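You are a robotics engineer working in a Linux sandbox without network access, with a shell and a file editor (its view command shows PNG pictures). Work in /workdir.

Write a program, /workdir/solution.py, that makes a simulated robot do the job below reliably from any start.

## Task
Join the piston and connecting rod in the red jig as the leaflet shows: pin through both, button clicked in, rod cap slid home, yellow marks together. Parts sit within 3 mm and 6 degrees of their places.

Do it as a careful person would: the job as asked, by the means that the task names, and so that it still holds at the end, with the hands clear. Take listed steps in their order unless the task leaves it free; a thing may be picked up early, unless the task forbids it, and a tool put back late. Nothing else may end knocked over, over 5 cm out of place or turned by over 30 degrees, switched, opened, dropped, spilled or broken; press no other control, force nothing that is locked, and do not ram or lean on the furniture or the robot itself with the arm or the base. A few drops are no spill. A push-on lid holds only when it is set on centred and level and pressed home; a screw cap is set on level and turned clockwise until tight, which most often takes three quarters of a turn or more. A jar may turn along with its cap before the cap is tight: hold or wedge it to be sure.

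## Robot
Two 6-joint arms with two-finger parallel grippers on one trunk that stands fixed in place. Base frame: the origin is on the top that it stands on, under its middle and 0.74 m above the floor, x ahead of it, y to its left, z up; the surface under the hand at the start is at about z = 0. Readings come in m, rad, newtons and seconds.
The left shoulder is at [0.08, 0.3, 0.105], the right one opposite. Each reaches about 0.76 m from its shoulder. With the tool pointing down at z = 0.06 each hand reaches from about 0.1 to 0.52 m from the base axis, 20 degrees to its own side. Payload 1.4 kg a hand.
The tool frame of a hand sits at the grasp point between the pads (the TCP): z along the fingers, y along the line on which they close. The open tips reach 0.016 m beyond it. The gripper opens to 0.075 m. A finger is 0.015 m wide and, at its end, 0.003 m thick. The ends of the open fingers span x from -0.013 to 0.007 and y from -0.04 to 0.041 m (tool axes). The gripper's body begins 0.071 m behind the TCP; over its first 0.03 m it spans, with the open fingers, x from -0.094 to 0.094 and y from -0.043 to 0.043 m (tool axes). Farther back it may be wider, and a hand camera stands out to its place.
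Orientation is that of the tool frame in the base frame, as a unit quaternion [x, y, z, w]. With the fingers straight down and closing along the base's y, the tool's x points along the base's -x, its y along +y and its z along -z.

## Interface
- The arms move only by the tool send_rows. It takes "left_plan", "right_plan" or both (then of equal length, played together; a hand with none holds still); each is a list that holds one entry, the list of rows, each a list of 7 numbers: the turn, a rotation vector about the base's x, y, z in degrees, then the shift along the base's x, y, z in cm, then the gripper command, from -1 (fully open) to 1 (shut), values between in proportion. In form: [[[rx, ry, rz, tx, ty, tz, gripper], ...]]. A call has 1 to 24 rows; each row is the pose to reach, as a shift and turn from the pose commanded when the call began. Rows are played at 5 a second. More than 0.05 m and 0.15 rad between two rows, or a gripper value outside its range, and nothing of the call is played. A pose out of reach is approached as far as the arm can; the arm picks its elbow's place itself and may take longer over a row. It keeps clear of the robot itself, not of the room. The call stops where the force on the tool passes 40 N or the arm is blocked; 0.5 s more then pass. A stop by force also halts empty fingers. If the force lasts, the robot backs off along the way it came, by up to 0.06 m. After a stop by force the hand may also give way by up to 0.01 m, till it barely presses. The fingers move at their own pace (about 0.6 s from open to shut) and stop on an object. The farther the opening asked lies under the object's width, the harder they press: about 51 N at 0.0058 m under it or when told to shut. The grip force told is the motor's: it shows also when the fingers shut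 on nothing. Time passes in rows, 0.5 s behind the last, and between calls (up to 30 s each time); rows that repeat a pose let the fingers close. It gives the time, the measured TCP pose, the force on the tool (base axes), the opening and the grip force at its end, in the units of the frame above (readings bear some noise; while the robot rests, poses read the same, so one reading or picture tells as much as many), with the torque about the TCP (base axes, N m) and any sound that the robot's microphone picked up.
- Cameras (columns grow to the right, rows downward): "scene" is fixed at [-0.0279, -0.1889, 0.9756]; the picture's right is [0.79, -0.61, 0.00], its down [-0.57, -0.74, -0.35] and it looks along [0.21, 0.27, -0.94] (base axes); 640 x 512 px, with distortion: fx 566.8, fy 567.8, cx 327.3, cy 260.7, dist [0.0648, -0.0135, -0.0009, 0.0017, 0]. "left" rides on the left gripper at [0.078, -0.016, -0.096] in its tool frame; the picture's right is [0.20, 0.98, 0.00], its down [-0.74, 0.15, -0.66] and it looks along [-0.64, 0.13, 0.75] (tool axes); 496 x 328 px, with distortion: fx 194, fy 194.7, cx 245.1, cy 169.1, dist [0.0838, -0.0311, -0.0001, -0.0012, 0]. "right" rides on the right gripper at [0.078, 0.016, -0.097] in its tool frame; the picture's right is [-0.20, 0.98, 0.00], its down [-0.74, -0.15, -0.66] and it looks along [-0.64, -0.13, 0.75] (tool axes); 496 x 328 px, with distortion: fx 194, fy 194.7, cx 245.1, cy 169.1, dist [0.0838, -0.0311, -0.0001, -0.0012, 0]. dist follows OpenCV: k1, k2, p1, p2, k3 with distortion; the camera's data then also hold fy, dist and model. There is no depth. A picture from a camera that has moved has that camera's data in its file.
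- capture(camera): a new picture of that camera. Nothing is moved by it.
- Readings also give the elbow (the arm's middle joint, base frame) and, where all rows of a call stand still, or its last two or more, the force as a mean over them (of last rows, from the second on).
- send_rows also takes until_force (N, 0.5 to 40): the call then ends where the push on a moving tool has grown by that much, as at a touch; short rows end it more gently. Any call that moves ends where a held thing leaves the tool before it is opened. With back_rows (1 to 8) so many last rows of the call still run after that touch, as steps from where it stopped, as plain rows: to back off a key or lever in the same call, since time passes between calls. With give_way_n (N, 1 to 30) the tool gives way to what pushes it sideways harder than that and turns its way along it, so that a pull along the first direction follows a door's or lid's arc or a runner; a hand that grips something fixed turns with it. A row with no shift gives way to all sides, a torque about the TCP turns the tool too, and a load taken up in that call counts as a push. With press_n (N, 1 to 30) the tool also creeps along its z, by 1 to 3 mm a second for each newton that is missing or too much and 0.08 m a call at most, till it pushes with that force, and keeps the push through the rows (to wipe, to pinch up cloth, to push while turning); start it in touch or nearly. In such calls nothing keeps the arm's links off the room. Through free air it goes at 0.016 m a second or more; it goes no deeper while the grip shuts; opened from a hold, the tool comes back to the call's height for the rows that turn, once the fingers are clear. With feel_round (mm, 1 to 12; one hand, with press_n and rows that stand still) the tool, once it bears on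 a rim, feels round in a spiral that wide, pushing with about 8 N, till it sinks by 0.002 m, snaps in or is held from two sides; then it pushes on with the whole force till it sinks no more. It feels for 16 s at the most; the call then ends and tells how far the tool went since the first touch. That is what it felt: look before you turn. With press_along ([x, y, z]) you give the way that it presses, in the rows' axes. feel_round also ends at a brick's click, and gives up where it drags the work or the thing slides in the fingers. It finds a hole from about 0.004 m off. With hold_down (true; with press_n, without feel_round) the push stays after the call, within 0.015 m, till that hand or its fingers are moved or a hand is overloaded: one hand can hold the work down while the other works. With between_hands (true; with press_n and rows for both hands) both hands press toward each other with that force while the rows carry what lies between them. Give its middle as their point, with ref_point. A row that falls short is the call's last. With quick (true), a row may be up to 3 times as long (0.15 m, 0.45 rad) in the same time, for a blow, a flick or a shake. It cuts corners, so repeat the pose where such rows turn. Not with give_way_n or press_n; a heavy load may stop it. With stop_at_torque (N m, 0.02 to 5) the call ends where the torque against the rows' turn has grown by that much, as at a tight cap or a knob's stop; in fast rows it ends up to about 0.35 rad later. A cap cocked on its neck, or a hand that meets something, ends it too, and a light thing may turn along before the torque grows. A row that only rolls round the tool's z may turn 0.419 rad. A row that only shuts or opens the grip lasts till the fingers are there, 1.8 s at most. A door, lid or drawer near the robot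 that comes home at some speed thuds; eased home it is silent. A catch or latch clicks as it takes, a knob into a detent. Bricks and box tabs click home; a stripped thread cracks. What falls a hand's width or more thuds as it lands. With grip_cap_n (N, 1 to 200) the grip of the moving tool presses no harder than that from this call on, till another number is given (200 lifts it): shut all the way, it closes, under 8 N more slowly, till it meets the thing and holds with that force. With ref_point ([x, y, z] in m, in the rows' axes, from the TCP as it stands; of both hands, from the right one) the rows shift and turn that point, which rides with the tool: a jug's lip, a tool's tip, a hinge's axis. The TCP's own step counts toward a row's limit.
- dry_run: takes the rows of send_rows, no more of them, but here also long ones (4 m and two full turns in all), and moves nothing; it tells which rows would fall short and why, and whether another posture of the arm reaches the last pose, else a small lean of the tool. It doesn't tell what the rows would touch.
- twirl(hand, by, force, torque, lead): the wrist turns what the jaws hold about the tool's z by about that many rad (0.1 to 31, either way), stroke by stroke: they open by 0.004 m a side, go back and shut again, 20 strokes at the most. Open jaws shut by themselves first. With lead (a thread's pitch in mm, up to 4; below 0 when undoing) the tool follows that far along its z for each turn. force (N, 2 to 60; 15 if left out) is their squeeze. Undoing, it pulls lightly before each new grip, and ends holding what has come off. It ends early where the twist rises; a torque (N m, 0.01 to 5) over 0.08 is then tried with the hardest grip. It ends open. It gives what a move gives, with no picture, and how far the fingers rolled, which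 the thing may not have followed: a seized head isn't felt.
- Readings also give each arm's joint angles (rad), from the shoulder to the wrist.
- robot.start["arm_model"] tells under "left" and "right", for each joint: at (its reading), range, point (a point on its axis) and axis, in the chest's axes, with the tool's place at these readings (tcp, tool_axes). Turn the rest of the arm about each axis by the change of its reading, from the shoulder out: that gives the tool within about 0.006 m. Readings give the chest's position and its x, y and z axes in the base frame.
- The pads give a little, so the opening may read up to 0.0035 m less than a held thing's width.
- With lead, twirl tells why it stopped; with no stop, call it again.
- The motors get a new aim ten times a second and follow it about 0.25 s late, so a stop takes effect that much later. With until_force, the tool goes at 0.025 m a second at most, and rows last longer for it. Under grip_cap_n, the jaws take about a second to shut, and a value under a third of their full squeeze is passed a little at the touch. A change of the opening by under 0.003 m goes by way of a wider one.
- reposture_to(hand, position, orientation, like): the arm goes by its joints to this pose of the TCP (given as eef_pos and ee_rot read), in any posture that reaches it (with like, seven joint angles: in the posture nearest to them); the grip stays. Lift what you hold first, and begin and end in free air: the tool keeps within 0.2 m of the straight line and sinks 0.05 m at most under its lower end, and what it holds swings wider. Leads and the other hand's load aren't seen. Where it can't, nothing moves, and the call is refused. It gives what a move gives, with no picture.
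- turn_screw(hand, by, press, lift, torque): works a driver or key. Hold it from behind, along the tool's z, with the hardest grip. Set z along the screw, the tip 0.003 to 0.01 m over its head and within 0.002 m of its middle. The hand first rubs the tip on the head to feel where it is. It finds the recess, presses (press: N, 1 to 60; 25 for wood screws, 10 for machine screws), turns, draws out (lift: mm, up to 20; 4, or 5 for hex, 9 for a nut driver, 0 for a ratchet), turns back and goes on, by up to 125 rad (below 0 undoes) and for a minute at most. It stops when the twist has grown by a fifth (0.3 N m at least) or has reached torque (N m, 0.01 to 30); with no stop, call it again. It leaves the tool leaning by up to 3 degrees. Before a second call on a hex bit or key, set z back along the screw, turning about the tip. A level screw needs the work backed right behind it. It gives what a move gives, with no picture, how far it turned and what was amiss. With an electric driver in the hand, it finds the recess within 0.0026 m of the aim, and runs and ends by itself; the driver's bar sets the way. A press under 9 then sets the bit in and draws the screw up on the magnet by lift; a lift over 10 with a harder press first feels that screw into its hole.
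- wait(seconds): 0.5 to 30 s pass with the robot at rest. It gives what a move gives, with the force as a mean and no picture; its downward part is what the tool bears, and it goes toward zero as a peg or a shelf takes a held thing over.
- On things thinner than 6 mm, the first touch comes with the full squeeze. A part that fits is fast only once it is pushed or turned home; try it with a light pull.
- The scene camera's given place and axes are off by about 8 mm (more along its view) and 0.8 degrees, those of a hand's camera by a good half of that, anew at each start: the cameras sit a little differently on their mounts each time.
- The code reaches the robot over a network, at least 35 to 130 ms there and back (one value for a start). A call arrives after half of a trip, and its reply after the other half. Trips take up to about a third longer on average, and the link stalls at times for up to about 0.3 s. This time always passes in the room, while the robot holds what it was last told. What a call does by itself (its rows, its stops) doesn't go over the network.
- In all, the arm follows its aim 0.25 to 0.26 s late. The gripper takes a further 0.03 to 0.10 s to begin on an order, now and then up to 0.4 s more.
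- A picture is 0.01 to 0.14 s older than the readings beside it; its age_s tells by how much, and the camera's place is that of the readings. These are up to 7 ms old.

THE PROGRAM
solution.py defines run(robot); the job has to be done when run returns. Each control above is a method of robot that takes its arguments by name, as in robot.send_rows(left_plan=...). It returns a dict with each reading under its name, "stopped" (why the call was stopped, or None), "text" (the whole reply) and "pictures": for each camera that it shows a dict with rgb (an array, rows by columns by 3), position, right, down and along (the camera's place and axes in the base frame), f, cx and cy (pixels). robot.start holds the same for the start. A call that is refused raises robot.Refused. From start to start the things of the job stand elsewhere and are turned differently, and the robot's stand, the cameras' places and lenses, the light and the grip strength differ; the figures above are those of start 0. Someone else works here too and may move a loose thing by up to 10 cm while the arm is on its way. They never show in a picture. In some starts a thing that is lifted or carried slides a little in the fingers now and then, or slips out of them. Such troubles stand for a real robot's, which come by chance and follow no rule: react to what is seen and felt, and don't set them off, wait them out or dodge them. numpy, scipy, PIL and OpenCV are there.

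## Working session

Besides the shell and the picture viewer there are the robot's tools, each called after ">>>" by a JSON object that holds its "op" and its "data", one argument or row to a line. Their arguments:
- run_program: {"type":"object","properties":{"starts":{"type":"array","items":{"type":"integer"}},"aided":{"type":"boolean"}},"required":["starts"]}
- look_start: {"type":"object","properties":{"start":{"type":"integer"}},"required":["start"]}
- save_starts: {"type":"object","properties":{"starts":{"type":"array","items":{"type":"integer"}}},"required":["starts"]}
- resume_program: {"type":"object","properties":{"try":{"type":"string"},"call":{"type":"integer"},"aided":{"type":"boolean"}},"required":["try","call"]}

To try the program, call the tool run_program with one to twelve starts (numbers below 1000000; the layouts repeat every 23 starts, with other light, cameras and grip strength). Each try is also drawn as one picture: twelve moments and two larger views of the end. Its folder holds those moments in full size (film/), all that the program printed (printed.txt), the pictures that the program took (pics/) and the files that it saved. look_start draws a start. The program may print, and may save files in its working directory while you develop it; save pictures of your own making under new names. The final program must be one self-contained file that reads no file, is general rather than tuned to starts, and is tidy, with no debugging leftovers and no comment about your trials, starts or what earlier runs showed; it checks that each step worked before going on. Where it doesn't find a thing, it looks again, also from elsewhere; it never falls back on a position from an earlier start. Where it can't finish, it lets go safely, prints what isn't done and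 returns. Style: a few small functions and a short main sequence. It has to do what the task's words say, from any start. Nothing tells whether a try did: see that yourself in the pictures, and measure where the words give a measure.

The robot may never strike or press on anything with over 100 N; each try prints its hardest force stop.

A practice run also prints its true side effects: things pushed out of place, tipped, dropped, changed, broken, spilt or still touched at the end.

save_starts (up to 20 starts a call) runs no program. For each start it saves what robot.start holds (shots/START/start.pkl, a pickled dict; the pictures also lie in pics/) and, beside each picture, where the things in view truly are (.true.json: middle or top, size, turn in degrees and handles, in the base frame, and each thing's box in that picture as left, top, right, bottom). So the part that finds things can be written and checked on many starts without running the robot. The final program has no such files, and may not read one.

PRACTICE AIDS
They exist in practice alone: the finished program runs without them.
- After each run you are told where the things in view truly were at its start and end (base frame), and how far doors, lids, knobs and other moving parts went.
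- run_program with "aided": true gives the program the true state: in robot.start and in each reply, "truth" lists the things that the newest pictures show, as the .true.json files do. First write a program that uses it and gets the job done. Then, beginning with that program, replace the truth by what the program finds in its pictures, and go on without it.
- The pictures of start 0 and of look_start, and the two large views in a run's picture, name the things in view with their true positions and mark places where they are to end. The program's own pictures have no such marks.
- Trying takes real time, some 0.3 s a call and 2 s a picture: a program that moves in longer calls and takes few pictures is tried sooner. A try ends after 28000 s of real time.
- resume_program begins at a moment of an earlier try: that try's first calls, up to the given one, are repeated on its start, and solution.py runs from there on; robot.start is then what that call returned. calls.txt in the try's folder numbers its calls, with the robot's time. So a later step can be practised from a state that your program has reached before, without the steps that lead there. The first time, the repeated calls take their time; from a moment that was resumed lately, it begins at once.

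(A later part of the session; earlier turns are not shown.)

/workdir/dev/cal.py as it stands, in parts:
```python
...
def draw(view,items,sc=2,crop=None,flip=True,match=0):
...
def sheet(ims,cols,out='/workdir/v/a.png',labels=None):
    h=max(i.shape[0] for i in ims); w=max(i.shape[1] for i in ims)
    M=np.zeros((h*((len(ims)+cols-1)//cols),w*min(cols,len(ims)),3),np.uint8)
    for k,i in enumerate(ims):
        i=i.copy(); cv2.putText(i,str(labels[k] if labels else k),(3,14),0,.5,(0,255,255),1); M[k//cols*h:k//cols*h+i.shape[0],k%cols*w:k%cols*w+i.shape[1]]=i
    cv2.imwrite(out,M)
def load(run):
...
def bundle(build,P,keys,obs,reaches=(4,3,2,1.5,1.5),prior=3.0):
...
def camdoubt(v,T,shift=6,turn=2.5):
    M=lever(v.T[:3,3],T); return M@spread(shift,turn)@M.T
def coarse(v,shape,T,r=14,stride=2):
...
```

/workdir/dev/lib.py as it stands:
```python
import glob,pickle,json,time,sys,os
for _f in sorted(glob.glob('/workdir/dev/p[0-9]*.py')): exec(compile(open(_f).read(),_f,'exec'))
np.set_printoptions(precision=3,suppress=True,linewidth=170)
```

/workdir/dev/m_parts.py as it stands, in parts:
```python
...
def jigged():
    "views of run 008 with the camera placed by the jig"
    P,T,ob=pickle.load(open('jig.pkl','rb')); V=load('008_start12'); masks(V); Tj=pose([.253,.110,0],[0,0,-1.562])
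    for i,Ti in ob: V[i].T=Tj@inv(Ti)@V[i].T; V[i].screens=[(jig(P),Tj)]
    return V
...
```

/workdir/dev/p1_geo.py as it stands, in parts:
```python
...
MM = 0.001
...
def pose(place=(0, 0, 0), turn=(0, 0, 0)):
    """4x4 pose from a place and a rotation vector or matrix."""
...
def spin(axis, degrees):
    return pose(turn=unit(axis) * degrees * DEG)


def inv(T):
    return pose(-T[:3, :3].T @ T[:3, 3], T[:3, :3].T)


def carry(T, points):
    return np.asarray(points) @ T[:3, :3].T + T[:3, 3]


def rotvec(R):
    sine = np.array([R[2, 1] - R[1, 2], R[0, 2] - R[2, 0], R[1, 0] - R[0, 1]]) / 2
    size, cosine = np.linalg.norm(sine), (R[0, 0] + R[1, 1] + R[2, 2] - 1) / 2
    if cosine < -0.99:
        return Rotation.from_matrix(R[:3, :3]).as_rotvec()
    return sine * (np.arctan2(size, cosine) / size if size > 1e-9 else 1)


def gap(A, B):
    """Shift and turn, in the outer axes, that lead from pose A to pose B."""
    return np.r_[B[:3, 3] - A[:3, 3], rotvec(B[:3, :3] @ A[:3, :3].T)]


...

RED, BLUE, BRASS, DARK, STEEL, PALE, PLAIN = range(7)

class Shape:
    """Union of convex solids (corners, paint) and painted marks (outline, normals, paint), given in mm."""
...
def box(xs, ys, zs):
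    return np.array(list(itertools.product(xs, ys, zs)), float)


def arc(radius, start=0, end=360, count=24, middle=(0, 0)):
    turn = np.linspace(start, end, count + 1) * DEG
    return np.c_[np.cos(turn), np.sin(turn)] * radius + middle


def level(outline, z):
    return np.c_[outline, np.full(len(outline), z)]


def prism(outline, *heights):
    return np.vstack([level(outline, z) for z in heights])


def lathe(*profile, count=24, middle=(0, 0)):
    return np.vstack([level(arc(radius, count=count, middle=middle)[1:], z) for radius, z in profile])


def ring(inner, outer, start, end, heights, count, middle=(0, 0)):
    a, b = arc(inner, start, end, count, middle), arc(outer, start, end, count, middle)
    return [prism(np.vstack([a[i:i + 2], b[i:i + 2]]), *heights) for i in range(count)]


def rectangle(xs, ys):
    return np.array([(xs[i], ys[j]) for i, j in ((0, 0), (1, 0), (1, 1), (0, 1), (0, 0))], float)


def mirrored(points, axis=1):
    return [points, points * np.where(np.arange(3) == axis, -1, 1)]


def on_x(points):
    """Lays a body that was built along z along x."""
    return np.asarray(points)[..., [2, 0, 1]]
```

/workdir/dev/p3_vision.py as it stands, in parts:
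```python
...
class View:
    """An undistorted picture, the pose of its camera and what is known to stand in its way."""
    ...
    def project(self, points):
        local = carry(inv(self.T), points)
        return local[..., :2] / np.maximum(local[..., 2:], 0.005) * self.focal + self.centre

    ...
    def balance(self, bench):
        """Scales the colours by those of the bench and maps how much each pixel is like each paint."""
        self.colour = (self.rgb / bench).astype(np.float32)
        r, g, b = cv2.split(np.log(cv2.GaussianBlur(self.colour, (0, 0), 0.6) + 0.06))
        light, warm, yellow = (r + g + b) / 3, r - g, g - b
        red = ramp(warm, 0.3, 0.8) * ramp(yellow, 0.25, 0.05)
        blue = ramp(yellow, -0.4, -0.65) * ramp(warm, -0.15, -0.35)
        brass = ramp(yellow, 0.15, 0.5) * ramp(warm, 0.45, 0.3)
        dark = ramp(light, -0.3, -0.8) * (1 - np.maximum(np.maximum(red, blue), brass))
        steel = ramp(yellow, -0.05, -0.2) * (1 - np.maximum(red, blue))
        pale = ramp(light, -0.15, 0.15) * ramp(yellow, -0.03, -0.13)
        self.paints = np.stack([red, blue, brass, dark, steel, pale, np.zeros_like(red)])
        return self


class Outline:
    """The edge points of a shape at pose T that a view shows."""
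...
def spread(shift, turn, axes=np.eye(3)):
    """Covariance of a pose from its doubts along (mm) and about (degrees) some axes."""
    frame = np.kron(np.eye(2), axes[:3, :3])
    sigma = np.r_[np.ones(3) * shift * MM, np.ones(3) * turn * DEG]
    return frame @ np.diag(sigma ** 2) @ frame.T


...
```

View /workdir/v/a.png

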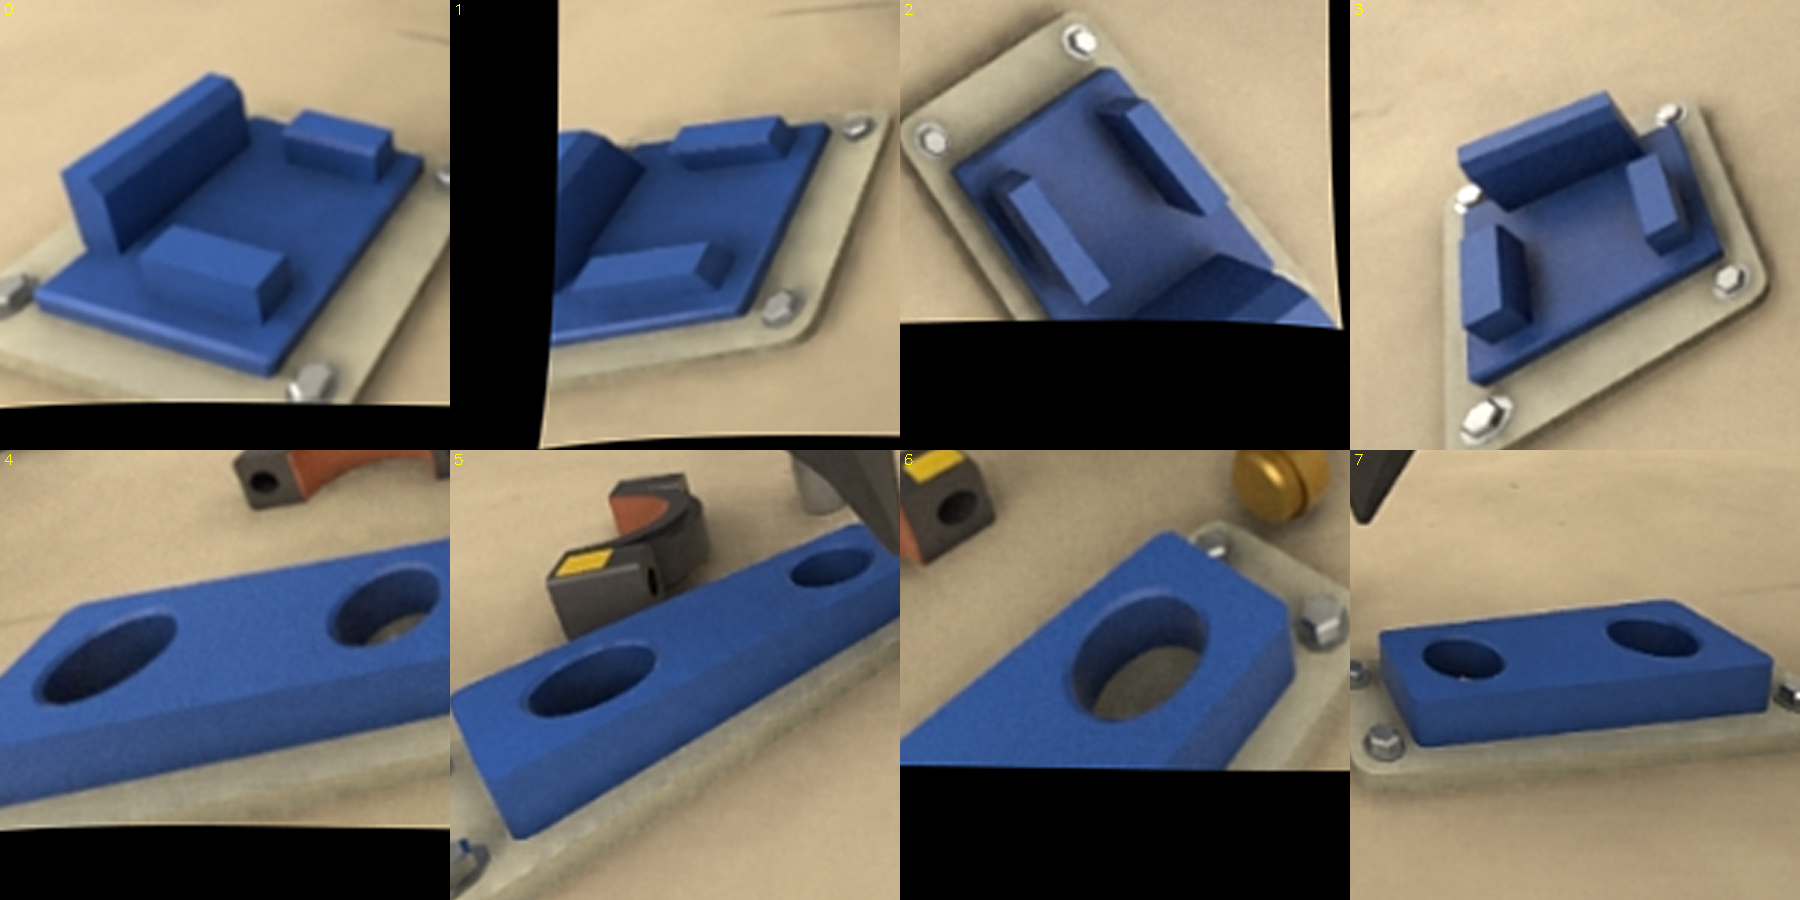

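```bash
cd /workdir/dev; cat > m4.py <<'E'
from m_parts2 import *
V=jigged(); V1=load('009_start1'); V5=load('009_start5')
HP=dict(px=48,py=38,bx=30,by=33,bh=11,w0=-30,w1=-22,ww=22,wh=36,k0=-6,k1=20,ki=20,ko=29,kh=19)
def holder(p):
    g=type('P',(),p)
    return Shape([(box((-g.px,g.px),(-g.py,g.py),(0,6)),PLAIN),(box((-g.bx,g.bx),(-g.by,g.by),(6,g.bh)),BLUE),(box((g.w0,g.w1),(-g.ww,g.ww),(g.bh,g.wh)),BLUE)]+[(b,BLUE) for b in mirrored(box((g.k0,g.k1),(g.ki,g.ko),(g.bh,g.kh)))])
SP=dict(px=60,py=24,bx=42,by=19,bh=20,hx=22,hr=10.5)
def sockets(p):
    g=type('P',(),p)
    return Shape([(box((-g.px,g.px),(-g.py,g.py),(0,6)),PLAIN),(box((-g.bx,g.bx),(-g.by,g.by),(6,g.bh)),BLUE)],[(level(arc(g.hr,middle=(x,0)),g.bh),Z,PLAIN) for x in (g.hx,-g.hx)])
ims=[]
for build,P,sets in ((holder,HP,((V,(.26,.35)),(V1,(.265,.33)),(V5,(.27,.43)))),(sockets,SP,((V,(.25,-.245)),(V1,(.25,-.25))))):
    S=build(P); obs=[]
    for VV,c in sets:
        for v in VV:
            T=pose([*c,0],[0,0,-np.pi/2]); l=Outline(v,S,T)
            if len(l.index)<.8*l.whole or np.linalg.norm(v.T[:3,3]-T[:3,3])>.33: continue
            D=camdoubt(v,T,10,2)+spread([10,10,0],[0,0,5])
            f=max((Fit([v],S,T,D,(6,4,3,2),coarse(v,S,T@spin(Z,a),21,3)) for a in (-6,0,6)),key=lambda f:f.score)
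            if f.score>.35: obs.append(dict(view=v,T=f.T,guess=T,doubt=D))
    P=bundle(build,P,list(P),obs,(5,4,3,3,2,2)); S=build(P)
    print([(o['T'][:3,3].round(3),round(rotvec(o['T'])[2]/DEG)) for o in obs][:8])
    obs.sort(key=lambda o:np.linalg.norm(o['view'].T[:3,3]-o['T'][:3,3]))
    ims+=[draw(o['view'],[(S,o['T'])],2,(o['T'][:3,3],90)) for o in obs[:4]]
sheet(ims,4)
E
python m4.py
```

```text
px=48.48(0.75) py=38.55(0.54) bx=28.89(0.51) by=32.39(0.48) bh=11.83(0.24) w0=-30.27(0.73) w1=-22.68(0.60) ww=22.13(0.38) wh=37.24(0.66) k0=-7.97(0.78) k1=21.22(0.56) ki=20.33(0.33) ko=30.28(0.46) kh=17.74(0.44)
scores [0.44 0.37 0.44 0.29 0.43 0.4 ]
[(array([ 0.276,  0.328, -0.002]), -88), (array([ 0.269,  0.327, -0.005]), -89), (array([0.274, 0.327, 0.005]), -87), (array([0.283, 0.427, 0.005]), -91), (array([0.282, 0.433, 0.001]), -91), (array([ 0.291,  0.438, -0.007]), -90)]
px=59.40(1.13) py=23.30(0.45) bx=43.06(0.83) by=16.51(0.32) bh=20.18(0.31) hx=25.25(0.51) hr=9.91(0.22)
scores [0.55 0.51 0.53 0.51]
[(array([ 0.245, -0.244,  0.004]), -89), (array([ 0.247, -0.247, -0.001]), -90), (array([ 0.25 , -0.247,  0.   ]), -92), (array([ 0.24 , -0.248, -0.003]), -92)]
```

View /workdir/v/a.png

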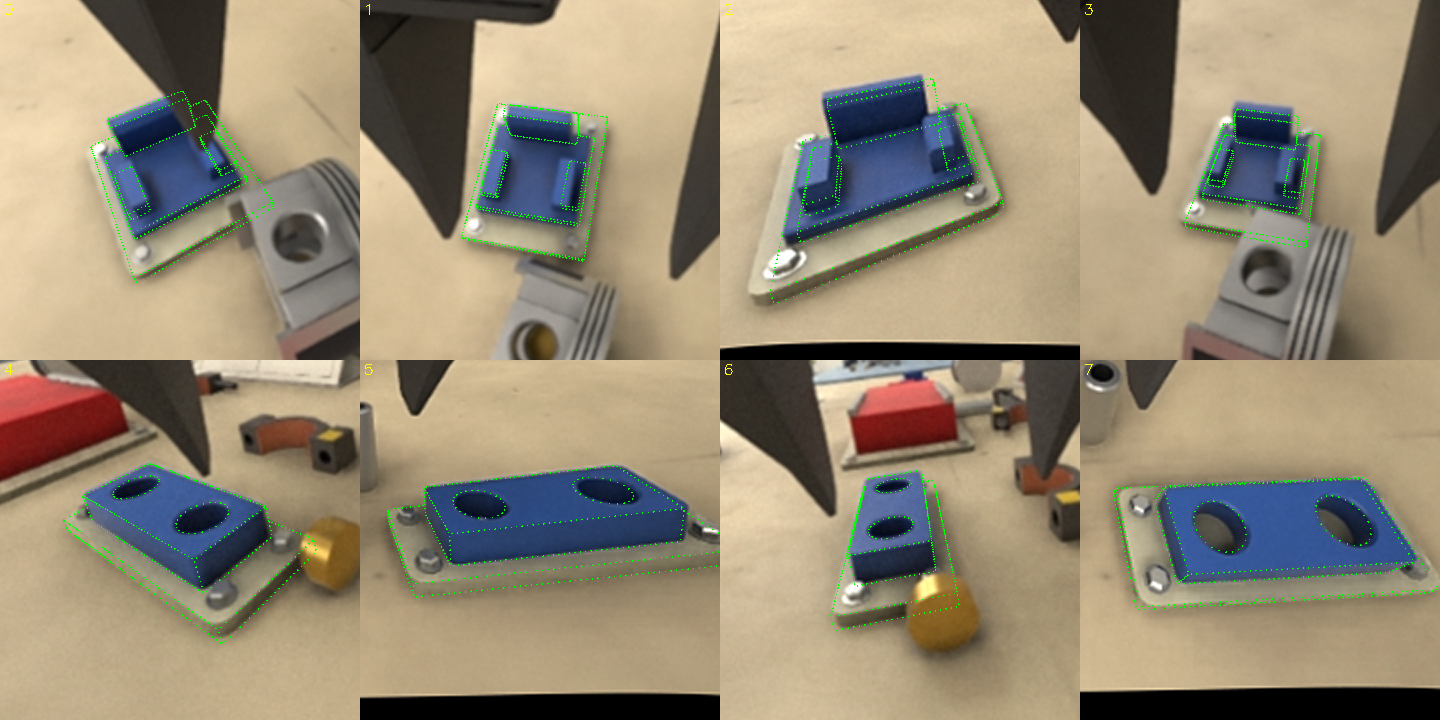

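```bash
cd /workdir/dev; cat > p2_models.py <<'E'


# ---------------------------------------------------------------- the things, in mm

def painted(paint, *solids):
    return [(solid, paint) for solid in solids]


def yellow_mark(xs):
    return level(rectangle(xs, (-36.5, -26.1)), 10), Z, BRASS


def jig_shape():
    """x runs from the block's face at the cradle to the far end of the rails."""
    plate = np.vstack([prism(arc(6, a, a + 90, 3, middle), 0, 5.9) for a, middle in
                       ((0, (222.6, 51.7)), (90, (-79.8, 51.7)), (180, (-79.8, -51.7)), (270, (222.6, -51.7)))])
    return Shape(painted(PLAIN, plate)
                 + painted(STEEL, *mirrored(box((88.4, 208), (40.3, 45.7), (40.3, 46.9))))
                 + painted(RED, box((0, 208), (-45.5, 45.5), (5.9, 40.3)), box((-65.4, -4.3), (-31.6, 31.6), (5.9, 12)),
                           box((-65.7, -58.3), (-19.8, 19.8), (12, 37.6)),
                           *mirrored(box((-40.6, -10.9), (17.3, 25.8), (12, 26.1)))), step=3)


def cradle_shape():
    return Shape(painted(PLAIN, box((-48.5, 48.5), (-41.5, 41.5), (0, 6)))
                 + painted(BLUE, box((-30.5, 30), (-35, 35), (6, 12)), box((-30.5, -22.5), (-21, 21), (12, 40)),
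                           *mirrored(box((-8, 21), (22, 32), (12, 20)))), step=4)


def sockets_shape():
    return Shape([(box((-60, 60), (-24, 24), (0, 6)), PLAIN), (box((-43, 43), (-16.5, 16.5), (6, 20.2)), BLUE)],
                 [(level(arc(10, count=12, middle=(x, 0)), 20.2), Z, PLAIN) for x in (-25, 25)], step=4)


def leaflet_shape():
    """x runs along its foot, y away from the reader."""
    return Shape(painted(PALE, np.vstack([box((-210, 210), (0, 3), [0]), box((-210, 210), (135, 138), [265])])), step=12)


def piston_shape():
    """The origin is in the middle of the bore; x points out of the skirt, z out of the open end of the bore."""
    def band(x, start, end, count):
        line = arc(38.4, start, end, count)
        return on_x(level(line, x)), on_x(level(line / 38.4, 0))

    solids = painted(METAL, on_x(lathe((38.4, -27.4), (38.4, -15.6), count=36)),
                     *(on_x(wall) for a in (0, 180) for wall in ring(34.9, 38.4, a - 41, a + 41, (-15.6, 22.2), 5)),
                     *mirrored(box((-15.6, 16.2), (-15.8, 15.8), (10.45, 28)), 2),
                     *mirrored(box((-15.6, 15.7), (-29, 29), (21.5, 25.4)), 2))
    solids += painted(BRASS, lathe((11.5, -28), (11.5, -37), count=12))
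    marks = [(level(arc(10.25), 28), Z, PLAIN), (*band(-26.2, 360, 0, 36), DARK), (*band(-17.2, 0, 360, 36), DARK)]
    for a in (0, 180):
        sides = band(-8.5, a - 30.4, a + 30.4, 6), band(18.2, a + 30.4, a - 30.4, 6), band(-8.5, a - 30.4, a, 0)
        marks.append((*(np.vstack(rows) for rows in zip(*sides)), DARK))
    return Shape(solids, marks)


def rod_shape():
    """The origin is in the eye; x points to the studs, z out of the marked side."""
    return Shape(painted(DARK, lathe((14.15, -10), (14.15, 10)),
                         prism([(12, -7.45), (12, 7.45), (99.2, 11.4), (99.2, -11.4)], -7, 7),
                         prism([(99.2, -11.4), (99.2, 11.4), (116.1, 25.1), (116.1, -25.1)], -7, 7),
                         *ring(21, 26.2, 90, 270, (-10, 10), 8, (139.1, 0)),
                         *mirrored(box((117.9, 139.1), (20.8, 37.6), (-10, 10))),
                         *mirrored(on_x(lathe((3.5, 139.1), (3.5, 171), count=12, middle=(30.8, 0))))),
                 [(level(arc(9.9), 10), Z, PLAIN), yellow_mark((127.1, 137.4))])


def cap_shape():
    """The origin is in the split face; x points to the arch, z out of the marked side."""
    holes = [(on_x(level(arc(4.4, count=12, middle=(y, 0)), x)), way * X, PLAIN)
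             for y in (-31, 31) for x, way in ((0, -1), (20.5, 1))]
    return Shape(painted(DARK, *ring(21.05, 27, -90, 90, (-9.9, 9.9), 10), *ring(27, 30.8, -54, 54, (-7, 7), 6),
                         *mirrored(box((0, 20.5), (21.1, 38), (-9.9, 9.9)))), holes + [yellow_mark((2, 12.5))], step=1.5)


def pin_shape():
    return Shape(painted(METAL, lathe((8.15, -24), (9.4, -22.75), (9.4, 22.75), (8.15, 24))),
                 [(level(arc(5.25), 24), Z, DARK), (level(arc(5.25)[::-1], -24), -Z, DARK)], step=1.5)


def button_shape():
    """The stem points down."""
    return Shape(painted(BRASS, lathe((11.5, -2.5), (11.5, 6.5), (6, 7.3)), lathe((8.25, -7.5), (9.5, -6.25), (9.5, -2.5))),
                 step=1.2)


# A finger's sections in the tool frame: z, least x, most x, thickness.
FINGER = np.array([(16, -3.6, 6.5, 2.6), (9.7, -10, 7.1, 3.8), (-11, -24.8, 8.3, 6.2), (-45, -42, 11.3, 17)])


def finger_shape(side):
    sections = [box((low, high), (0, side * thick), [z]) for z, low, high, thick in FINGER]
    return Shape(painted(DARK, *(np.vstack(pair) for pair in zip(sections, sections[1:]))), step=1.5)
E
sed -i 's/^RED, BLUE, BRASS, DARK, STEEL, PALE, PLAIN = range(7)/RED, BLUE, BRASS, DARK, STEEL, METAL, PALE, PLAIN = range(8)/' p1_geo.py
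sed -i 's/np.stack(\[red, blue, brass, dark, steel, pale,/np.stack([red, blue, brass, dark, steel, np.maximum(steel, dark), pale,/' p3_vision.py
cat > p4_kin.py <<'E'


# ---------------------------------------------------------------- the arms' build

JOINTS = [0, 1, 3, 4, 5, 6]
LEAST = np.array([-2.583, -1.536, 0.035, -1.536, 0.035, -2.059])
MOST = np.array([3.019, 2.059, 3.054, 1.536, 3.107, 2.059])
UPPER, FORE, FORE_LIFT, KNUCKLE = 0.264, 0.245, 0.060, 0.0741
TOOL = pose((0.166, 0, -0.044), [(0, 0, 1), (0, 1, 0), (-1, 0, 0)])


def turns(axis, angles, place=(0, 0, 0)):
    """Stack of poses that lie at a place and are turned about x, y or z."""
    T = np.zeros(np.shape(angles) + (4, 4)) + pose(place)
    i, j = (axis + 1) % 3, (axis + 2) % 3
    T[..., i, i] = T[..., j, j] = np.cos(angles)
    T[..., j, i] = np.sin(angles)
    T[..., i, j] = -T[..., j, i]
    return T


def links(side, q):
    """Poses of the six links and the tool for joint angles q; side is 1 for the left arm, -1 for the right."""
    q = np.moveaxis(q, -1, 0)
    steps = (turns(2, -side * q[0], (0.06, 0.3 * side, 0.105)), turns(1, q[1], (0.02, 0, 0)),
             turns(1, q[2] - np.pi / 2, (0, 0, UPPER)), turns(1, q[3], (FORE, 0, FORE_LIFT)),
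             turns(2, side * (q[4] - np.pi / 2), (KNUCKLE, 0, 0)), turns(0, -side * q[5]), TOOL)
    return list(itertools.accumulate(steps, np.matmul))


def jacobian(side, q):
    frames = links(side, q)
    axes = np.array([sign * T[:3, k] for T, k, sign in zip(frames, (2, 1, 1, 1, 2, 0), (-side, 1, 1, 1, side, -side))])
    return np.vstack([np.cross(axes, [frames[6][:3, 3] - T[:3, 3] for T in frames[:6]]).T, axes.T])


def joints_for(side, tools):
    """Joint angles for a stack of tool poses; NaN where the arm is too short."""
    wrist = tools @ inv(TOOL)
    x, y, z = np.moveaxis(wrist[..., :3, 3] - (0.06, 0.3 * side, 0.105), -1, 0)
    swing = np.arctan2(y, x)
    R = turns(2, -swing) @ wrist
    pitch = np.arctan2(R[..., 0, 0], R[..., 2, 0] * -1) * -1 + np.pi / 2
    out, up = np.hypot(x, y) - 0.02 - KNUCKLE * np.cos(pitch), z + KNUCKLE * np.sin(pitch)
    far, fore = np.hypot(out, up), np.hypot(FORE, FORE_LIFT)
    with np.errstate(invalid="ignore"):
        shoulder = np.arctan2(out, up) - np.arccos((UPPER ** 2 + far ** 2 - fore ** 2) / (2 * UPPER * far))
        elbow = np.arccos((far ** 2 - UPPER ** 2 - fore ** 2) / (2 * UPPER * fore)) + np.arctan2(FORE_LIFT, FORE)
    return np.stack([-side * swing, shoulder, elbow, pitch - shoulder - elbow + np.pi / 2,
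                     np.pi / 2 + side * np.arcsin(R[..., 1, 0].clip(-1, 1)),
                     side * np.arctan2(R[..., 1, 2], R[..., 1, 1])], axis=-1)


def beads(start, end, count):
    """A row of balls, each x, y, z and radius, from mm."""
    return np.linspace(start, end, count) * MM


LINK_BALLS = [beads((0, 0, -70, 45), (10, 0, 0, 48), 3),
              np.vstack([beads((0, 0, 40, 42), (0, 0, 190, 36), 5), beads((0, 0, 225, 48), (0, 0, 264, 50), 2)]),
              np.vstack([beads((25, 0, 30, 48), (60, 0, 60, 42), 2), beads((100, 0, 60, 32), (215, 0, 60, 32), 4)]),
              np.vstack([beads((0, 0, 0, 42), (40, 0, 45, 36), 2), beads((74, 0, 50, 38), (74, 0, 15, 38), 2)]),
              beads((0, 0, 0, 38), (50, 0, 0, 36), 3)]


def hand_balls(side, width):
    """The fingers, the gripper's body and the camera on its stalk, in the tool frame."""
    finger = []
    for z in (15.5, 10, 4, -3, -11, -21, -33, -45):
        low, high, thick = (np.interp(-z, -FINGER[:, 0], FINGER[:, k]) for k in (1, 2, 3))
        r = thick / 2
        finger.append(beads((low + r, r, z - (r - 1) * (z > 15), r), (high - r, r, z - (r - 1) * (z > 15), r), 3 + (z < 12)))
    finger = np.vstack(finger + [beads((-80, 10, -62, 11), (0, 14, -60, 13), 5)]) + (0, width / 2, 0, 0)
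    body = [beads((-78, y, -85, 16), (-10, y, -85, 16), 4) for y in (-28, 0, 28)]
    camera = [beads((5, 0, -100, 10), (60, -12 * side, -108, 10), 4), beads((80, -16 * side, -98, 15), (86, -18 * side, -108, 17), 2)]
    return np.vstack([finger, finger * (1, -1, 1, 1), *body, *camera])


def place_balls(T, balls):
    """Balls that ride on a stack of poses."""
    centres = balls[:, :3] @ np.swapaxes(T[..., :3, :3], -1, -2) + T[..., None, :3, 3]
    return np.concatenate([centres, np.broadcast_to(balls[:, 3:], centres.shape[:-1] + (1,))], axis=-1)


def arm_balls(side, q, in_hand):
    frames = links(side, q)
    return np.concatenate([*map(place_balls, frames, LINK_BALLS), place_balls(frames[6], in_hand)], axis=-2)
E
cat > t6.py <<'E'
from cal import *
def tool(r,n): return pose(r[n+'_eef_pos'],Rotation.from_quat(r[n+'_ee_rot']).as_matrix())
E=[]
for run in ('008_start12','009_start1','009_start5'):
    L,R=pickle.load(open(f'/workdir/runs/{run}/shots.pkl','rb'))
    for sd,S in ((1,L),(-1,R)):
        for p in S:
            T=links(sd,p['q'])[6]; e=gap(T,p['T']); E.append(np.r_[T[:3,:3].T@e[:3],e[3:],np.abs(joints_for(sd,T)-p['q']).max()])
E=np.array(E)*1000; print(E.mean(0),E.std(0))
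q=S[3]['q']; print(np.abs(jacobian(-1,q)-np.array([gap(links(-1,q)[6],links(-1,q+d*1e-6)[6])*1e6 for d in np.eye(6)]).T).max(),np.abs(jacobian(1,q)-np.array([gap(links(1,q)[6],links(1,q+d*1e-6)[6])*1e6 for d in np.eye(6)]).T).max())
def balls(v,B,sc,im):
    for b in B:
        d=carry(inv(v.T),b[:3])[2]; c=(v.project(b[:3])+.5)*sc
        cv2.circle(im,tuple((c*16).astype(int)),int(b[3]/d*v.focal[0]*sc*16),(0,255,0),1,16,4)
ims=[]
for p in pickle.load(open('../runs/010_start12/scene.pkl','rb'))[:3]:
    v=View(p); im=cv2.resize((np.clip(v.rgb/255,0,1)**.6*255).astype(np.uint8)[...,::-1],None,fx=1,fy=1); balls(v,arm_balls(1,p['q'],hand_balls(1,p['width'])),1,im); ims.append(im)
for s in (1,32,13):
    st=pickle.load(open(f'../shots/{s}/start.pkl','rb')); v=View(st['pictures']['scene']); im=(np.clip(v.rgb/255,0,1)**.7*255).astype(np.uint8)[...,::-1].copy()
    for sd,n in ((1,'left'),(-1,'right')): balls(v,arm_balls(sd,np.array(st[n+'_joint angles'])[JOINTS],hand_balls(sd,.075)),1,im)
    balls(v,np.vstack([beads((0,0,20,50),(0,0,20,50),1),beads((0,0,60,25),(-280,0,800,25),12)]),1,im)
    ims.append(im)
sheet(ims,3)
E
python t6.py
```

```text
[-0.029 -0.01   0.154  0.24   0.279 -0.125  0.   ] [0.233 0.261 0.236 1.174 1.203 1.229 0.   ]
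1.2719431669028225e-07 1.2719431669028225e-07
```

View /workdir/v/a.png

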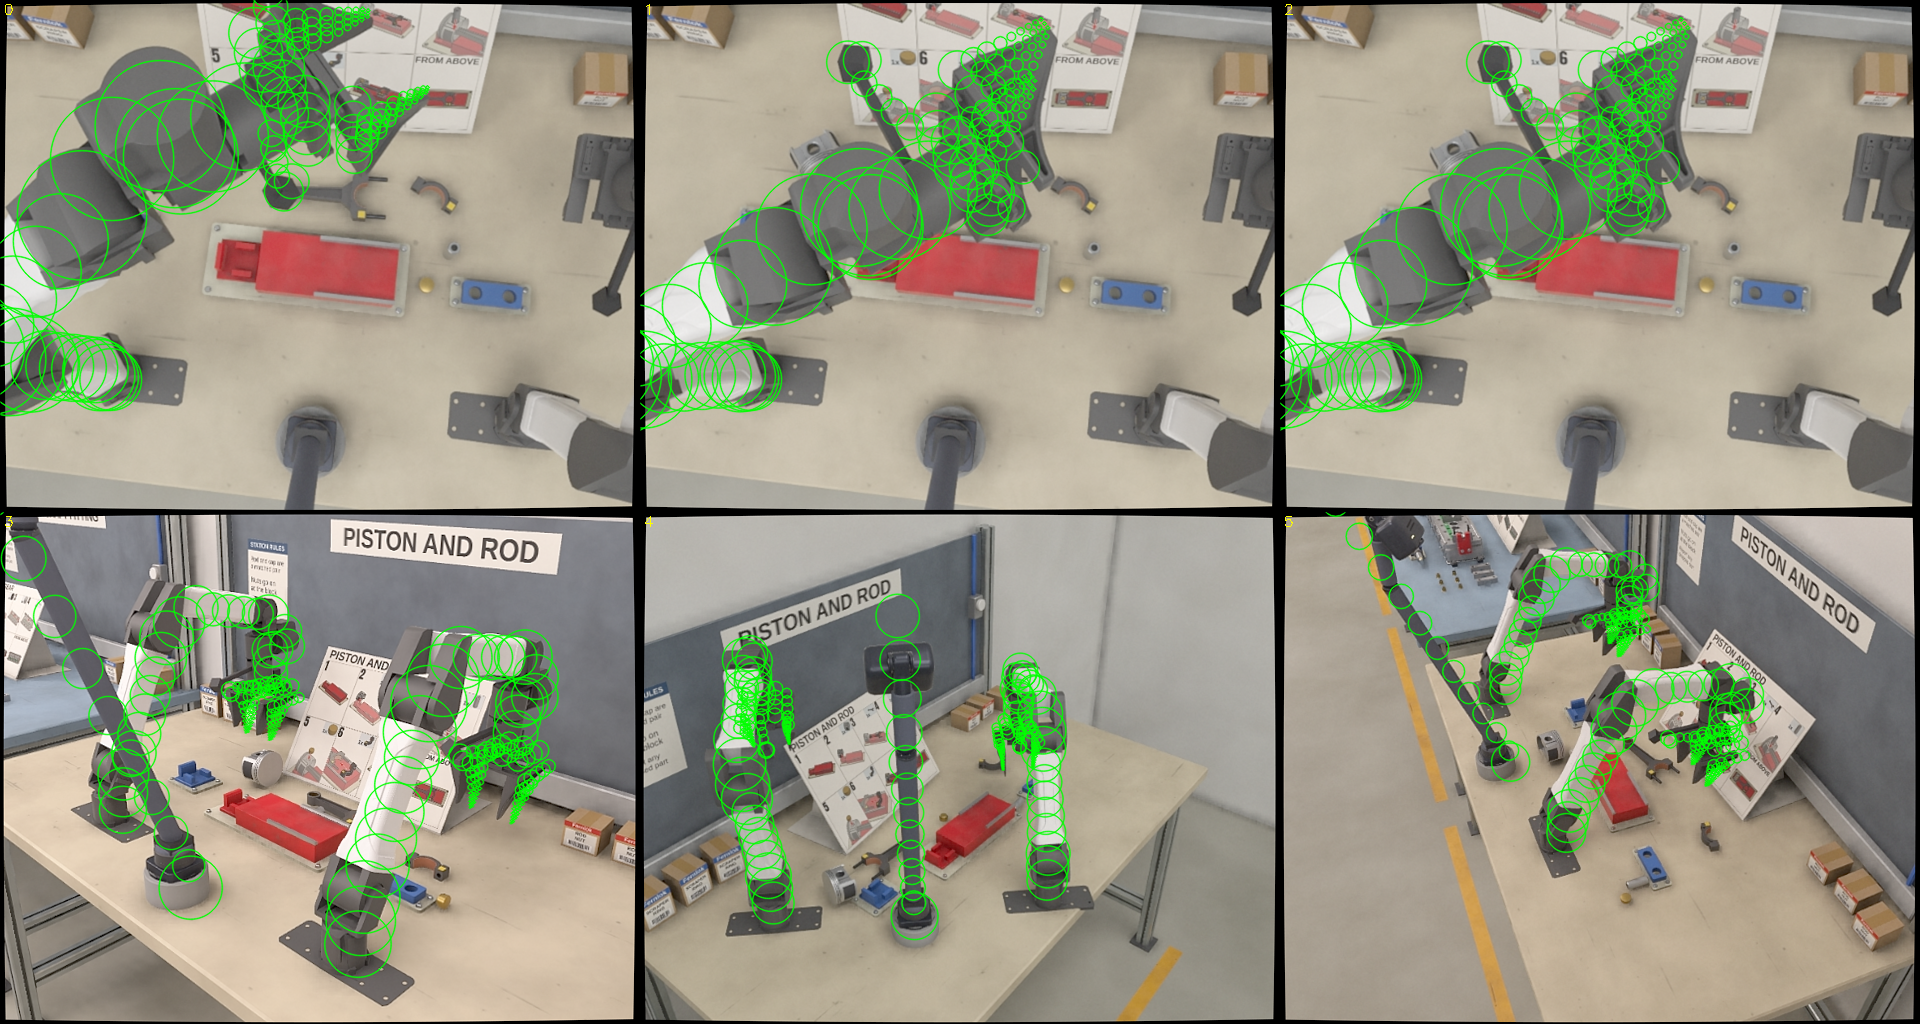

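```bash
cd /workdir/dev; cat > t7.py <<'E'
from cal import *
def balls(v,B,M,im):
    for b in B:
        d=carry(inv(v.T),b[:3])[2]; c=M[:,:2]@v.project(b[:3])+M[:,2]
        cv2.circle(im,tuple((c*16).astype(int)),int(b[3]/d*v.focal[0]*M[0,0]*16),(0,255,0),1,16,4)
ims=[]; P=pickle.load(open('../runs/010_start12/scene.pkl','rb'))
for i,sh in ((0,(0,0)),(1,(5,-4)),(4,(0,0))):
    p=P[i]; v=View(p); T=links(1,p['q'])[6]; c=v.project(carry(T,[-.01,0,-.07])); sc=2
    M=np.array([[sc,0,310-c[0]*sc],[0,sc,310-c[1]*sc]])
    im=cv2.warpAffine((np.clip(v.rgb/200,0,1)**.7*255).astype(np.uint8)[...,::-1].copy(),M,(620,620),flags=cv2.INTER_CUBIC); ims.append(im.copy())
    M[:,2]+=np.array(sh)*sc
    balls(v,place_balls(T,hand_balls(1,p['width'])),M,im); ims.append(im); print(p['q'],p['width'])
sheet(ims[::2]+ims[1::2],3)
E
python t7.py
```

```text
[0.895 0.021 0.911 0.637 1.597 0.007] 0.0746
[ 1.063 -0.112  1.286  0.41   1.763 -1.569] 0.0746
[0.894 0.021 0.915 0.639 1.599 0.005] 0.0
```

View /workdir/v/a.png

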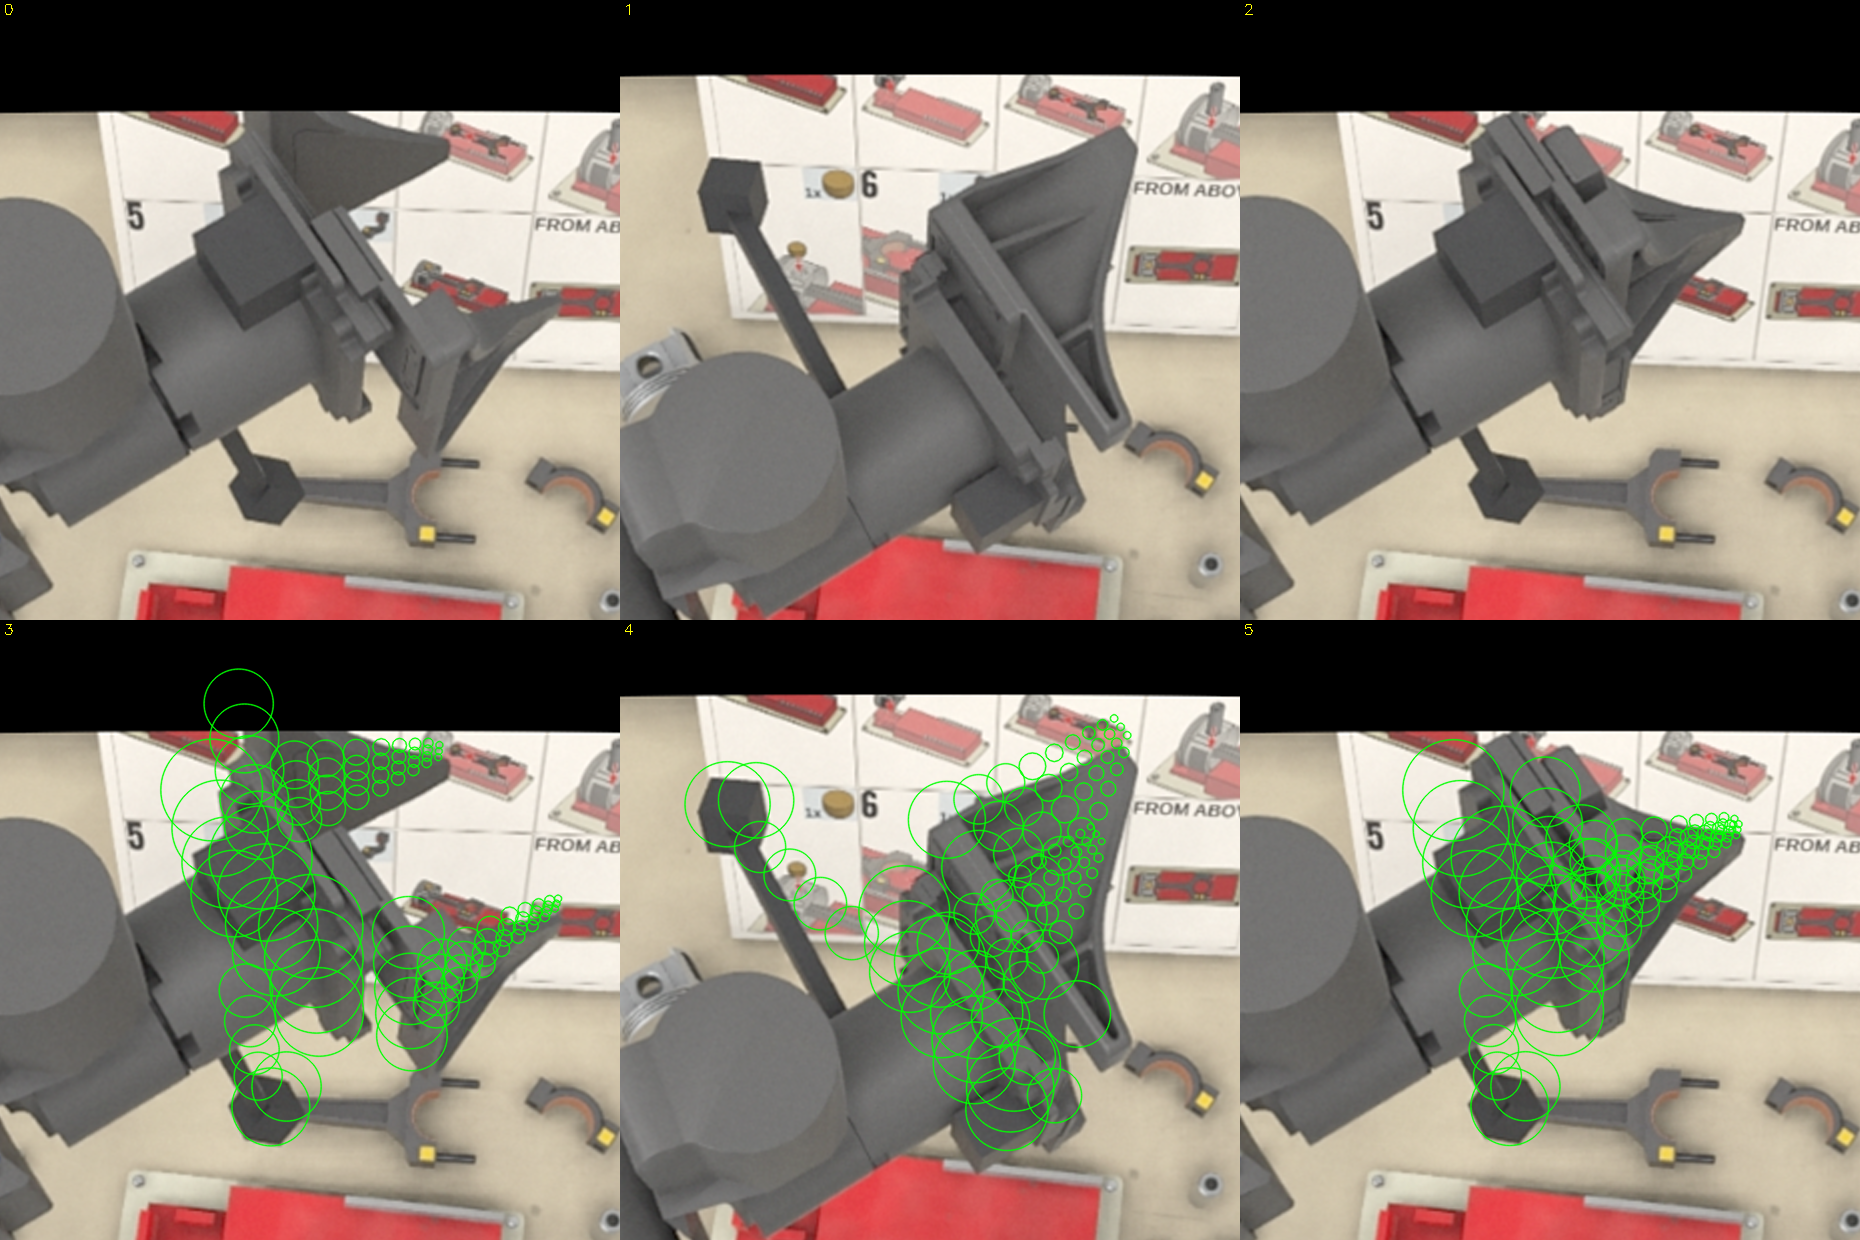

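```bash
cd /workdir/dev; python t4.py 2>&1 | tail -7; python - <<'E'
import re
s=open('p4_kin.py').read()
s=s.replace("""    pitch = np.arctan2(R[..., 0, 0], R[..., 2, 0] * -1) * -1 + np.pi / 2
""","""    pitch = np.pi / 2 - np.arctan2(R[..., 0, 0], -R[..., 2, 0])
""")
a=s.index('def hand_balls'); b=s.index('def place_balls')
s=s[:a]+'''def finger_balls():
    rows = [beads((-48, 9, -44, 9), (-64, 10, -52, 9), 2), beads((-80, 12, -61, 11), (0, 15, -58, 14), 5)]
    for z in (15.7, 10, 4, -3, -11, -21, -33, -45):
        low, high, thick = (np.interp(-z, -FINGER[:, 0], FINGER[:, k]) for k in (1, 2, 3))
        r = thick / 2
        rows.append(beads((low + r, r, min(z, 16 - r), r), (high - r, r, min(z, 16 - r), r), 3 + (z < 12)))
    return np.vstack(rows)


FINGER_BALLS = finger_balls()


def hand_balls(side, width):
    """The fingers, the gripper's body and the camera on its stalk, in the tool frame."""
    finger = FINGER_BALLS + (0, width / 2, 0, 0)
    body = [beads((-78, y, -86, 19), (-8, y, -86, 19), 4) for y in (-28, 0, 28)]
    camera = beads((-5, -3 * side, -118, 12), (60, -13 * side, -110, 12), 4), beads(*[(85, -17 * side, -104, 21)] * 2, 1)
    return np.vstack([finger, finger * (1, -1, 1, 1), *body, *camera])


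'''+s[b:]
s=s.replace("beads((0, 0, 0, 38), (50, 0, 0, 36), 3)]","beads((0, 0, 0, 40), (60, 0, 0, 36), 3)]")
open('p4_kin.py','w').write(s)
E
```

```text
   off [15. 15. -6. -8.  1. 13.] mount [ 0.7  3.6 -3.1 -8.4 -2.3 -2.5] grav [-0.  0.  0. -0.  0. -0.] play [-4.7 -1.7 -1.6 -0.3 -2.9 -0.6] base [-0.  0.  0.  0.  0.]
(1, 1, 0) cost 65 jig [ 0.252  0.11  -1.56   1.002] rms mm [1.643 2.348 2.056] deg [0.592 0.405 0.262]
   off [-14.  -4.   2.  20. -16. -18.] mount [  2.9   1.6 -11.1   4.1   4.1   4.1] grav [  0.  21. -16. 140. 127.   1.] play [ 0.6 -1.3 -0.8 -2.5  0.  -3.5] base [ 0. -0.  0. -0.  0.]
   off [ 12. -25.  21. -13.   0.  14.] mount [ 1.2  2.8 -1.5 -9.1 -4.5 -4.5] grav [ -0.  75. -35. 131.   1.   1.] play [-3.4 -1.9 -1.7 -1.1 -4.2 -2. ] base [-0.  0. -0.  0.  0.]
(1, 1, 1) cost 47 jig [ 0.253  0.11  -1.562  1.003] rms mm [1.362 2.196 1.352] deg [0.484 0.375 0.206]
   off [-13.   6.  -7.  26. -17. -17.] mount [  3.7   1.  -10.8   2.5   1.6   0.8] grav [  0.  -3. -18. 126.  97.   1.] play [ 0.5 -1.  -1.  -2.7 -0.3 -1.9] base [  0.6   1.6  -4.2   5.9 -10. ]
   off [  9. -14.  23. -29.  -3.  13.] mount [ 0.6  2.4 -1.5 -9.4 -1.4 -1.4] grav [  0.  42. -16. 103.  18.   0.] play [-3.3 -1.3 -1.1 -1.5 -3.8 -2. ] base [ -0.6  -1.6   0.1 -11.6  -7.6]
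```

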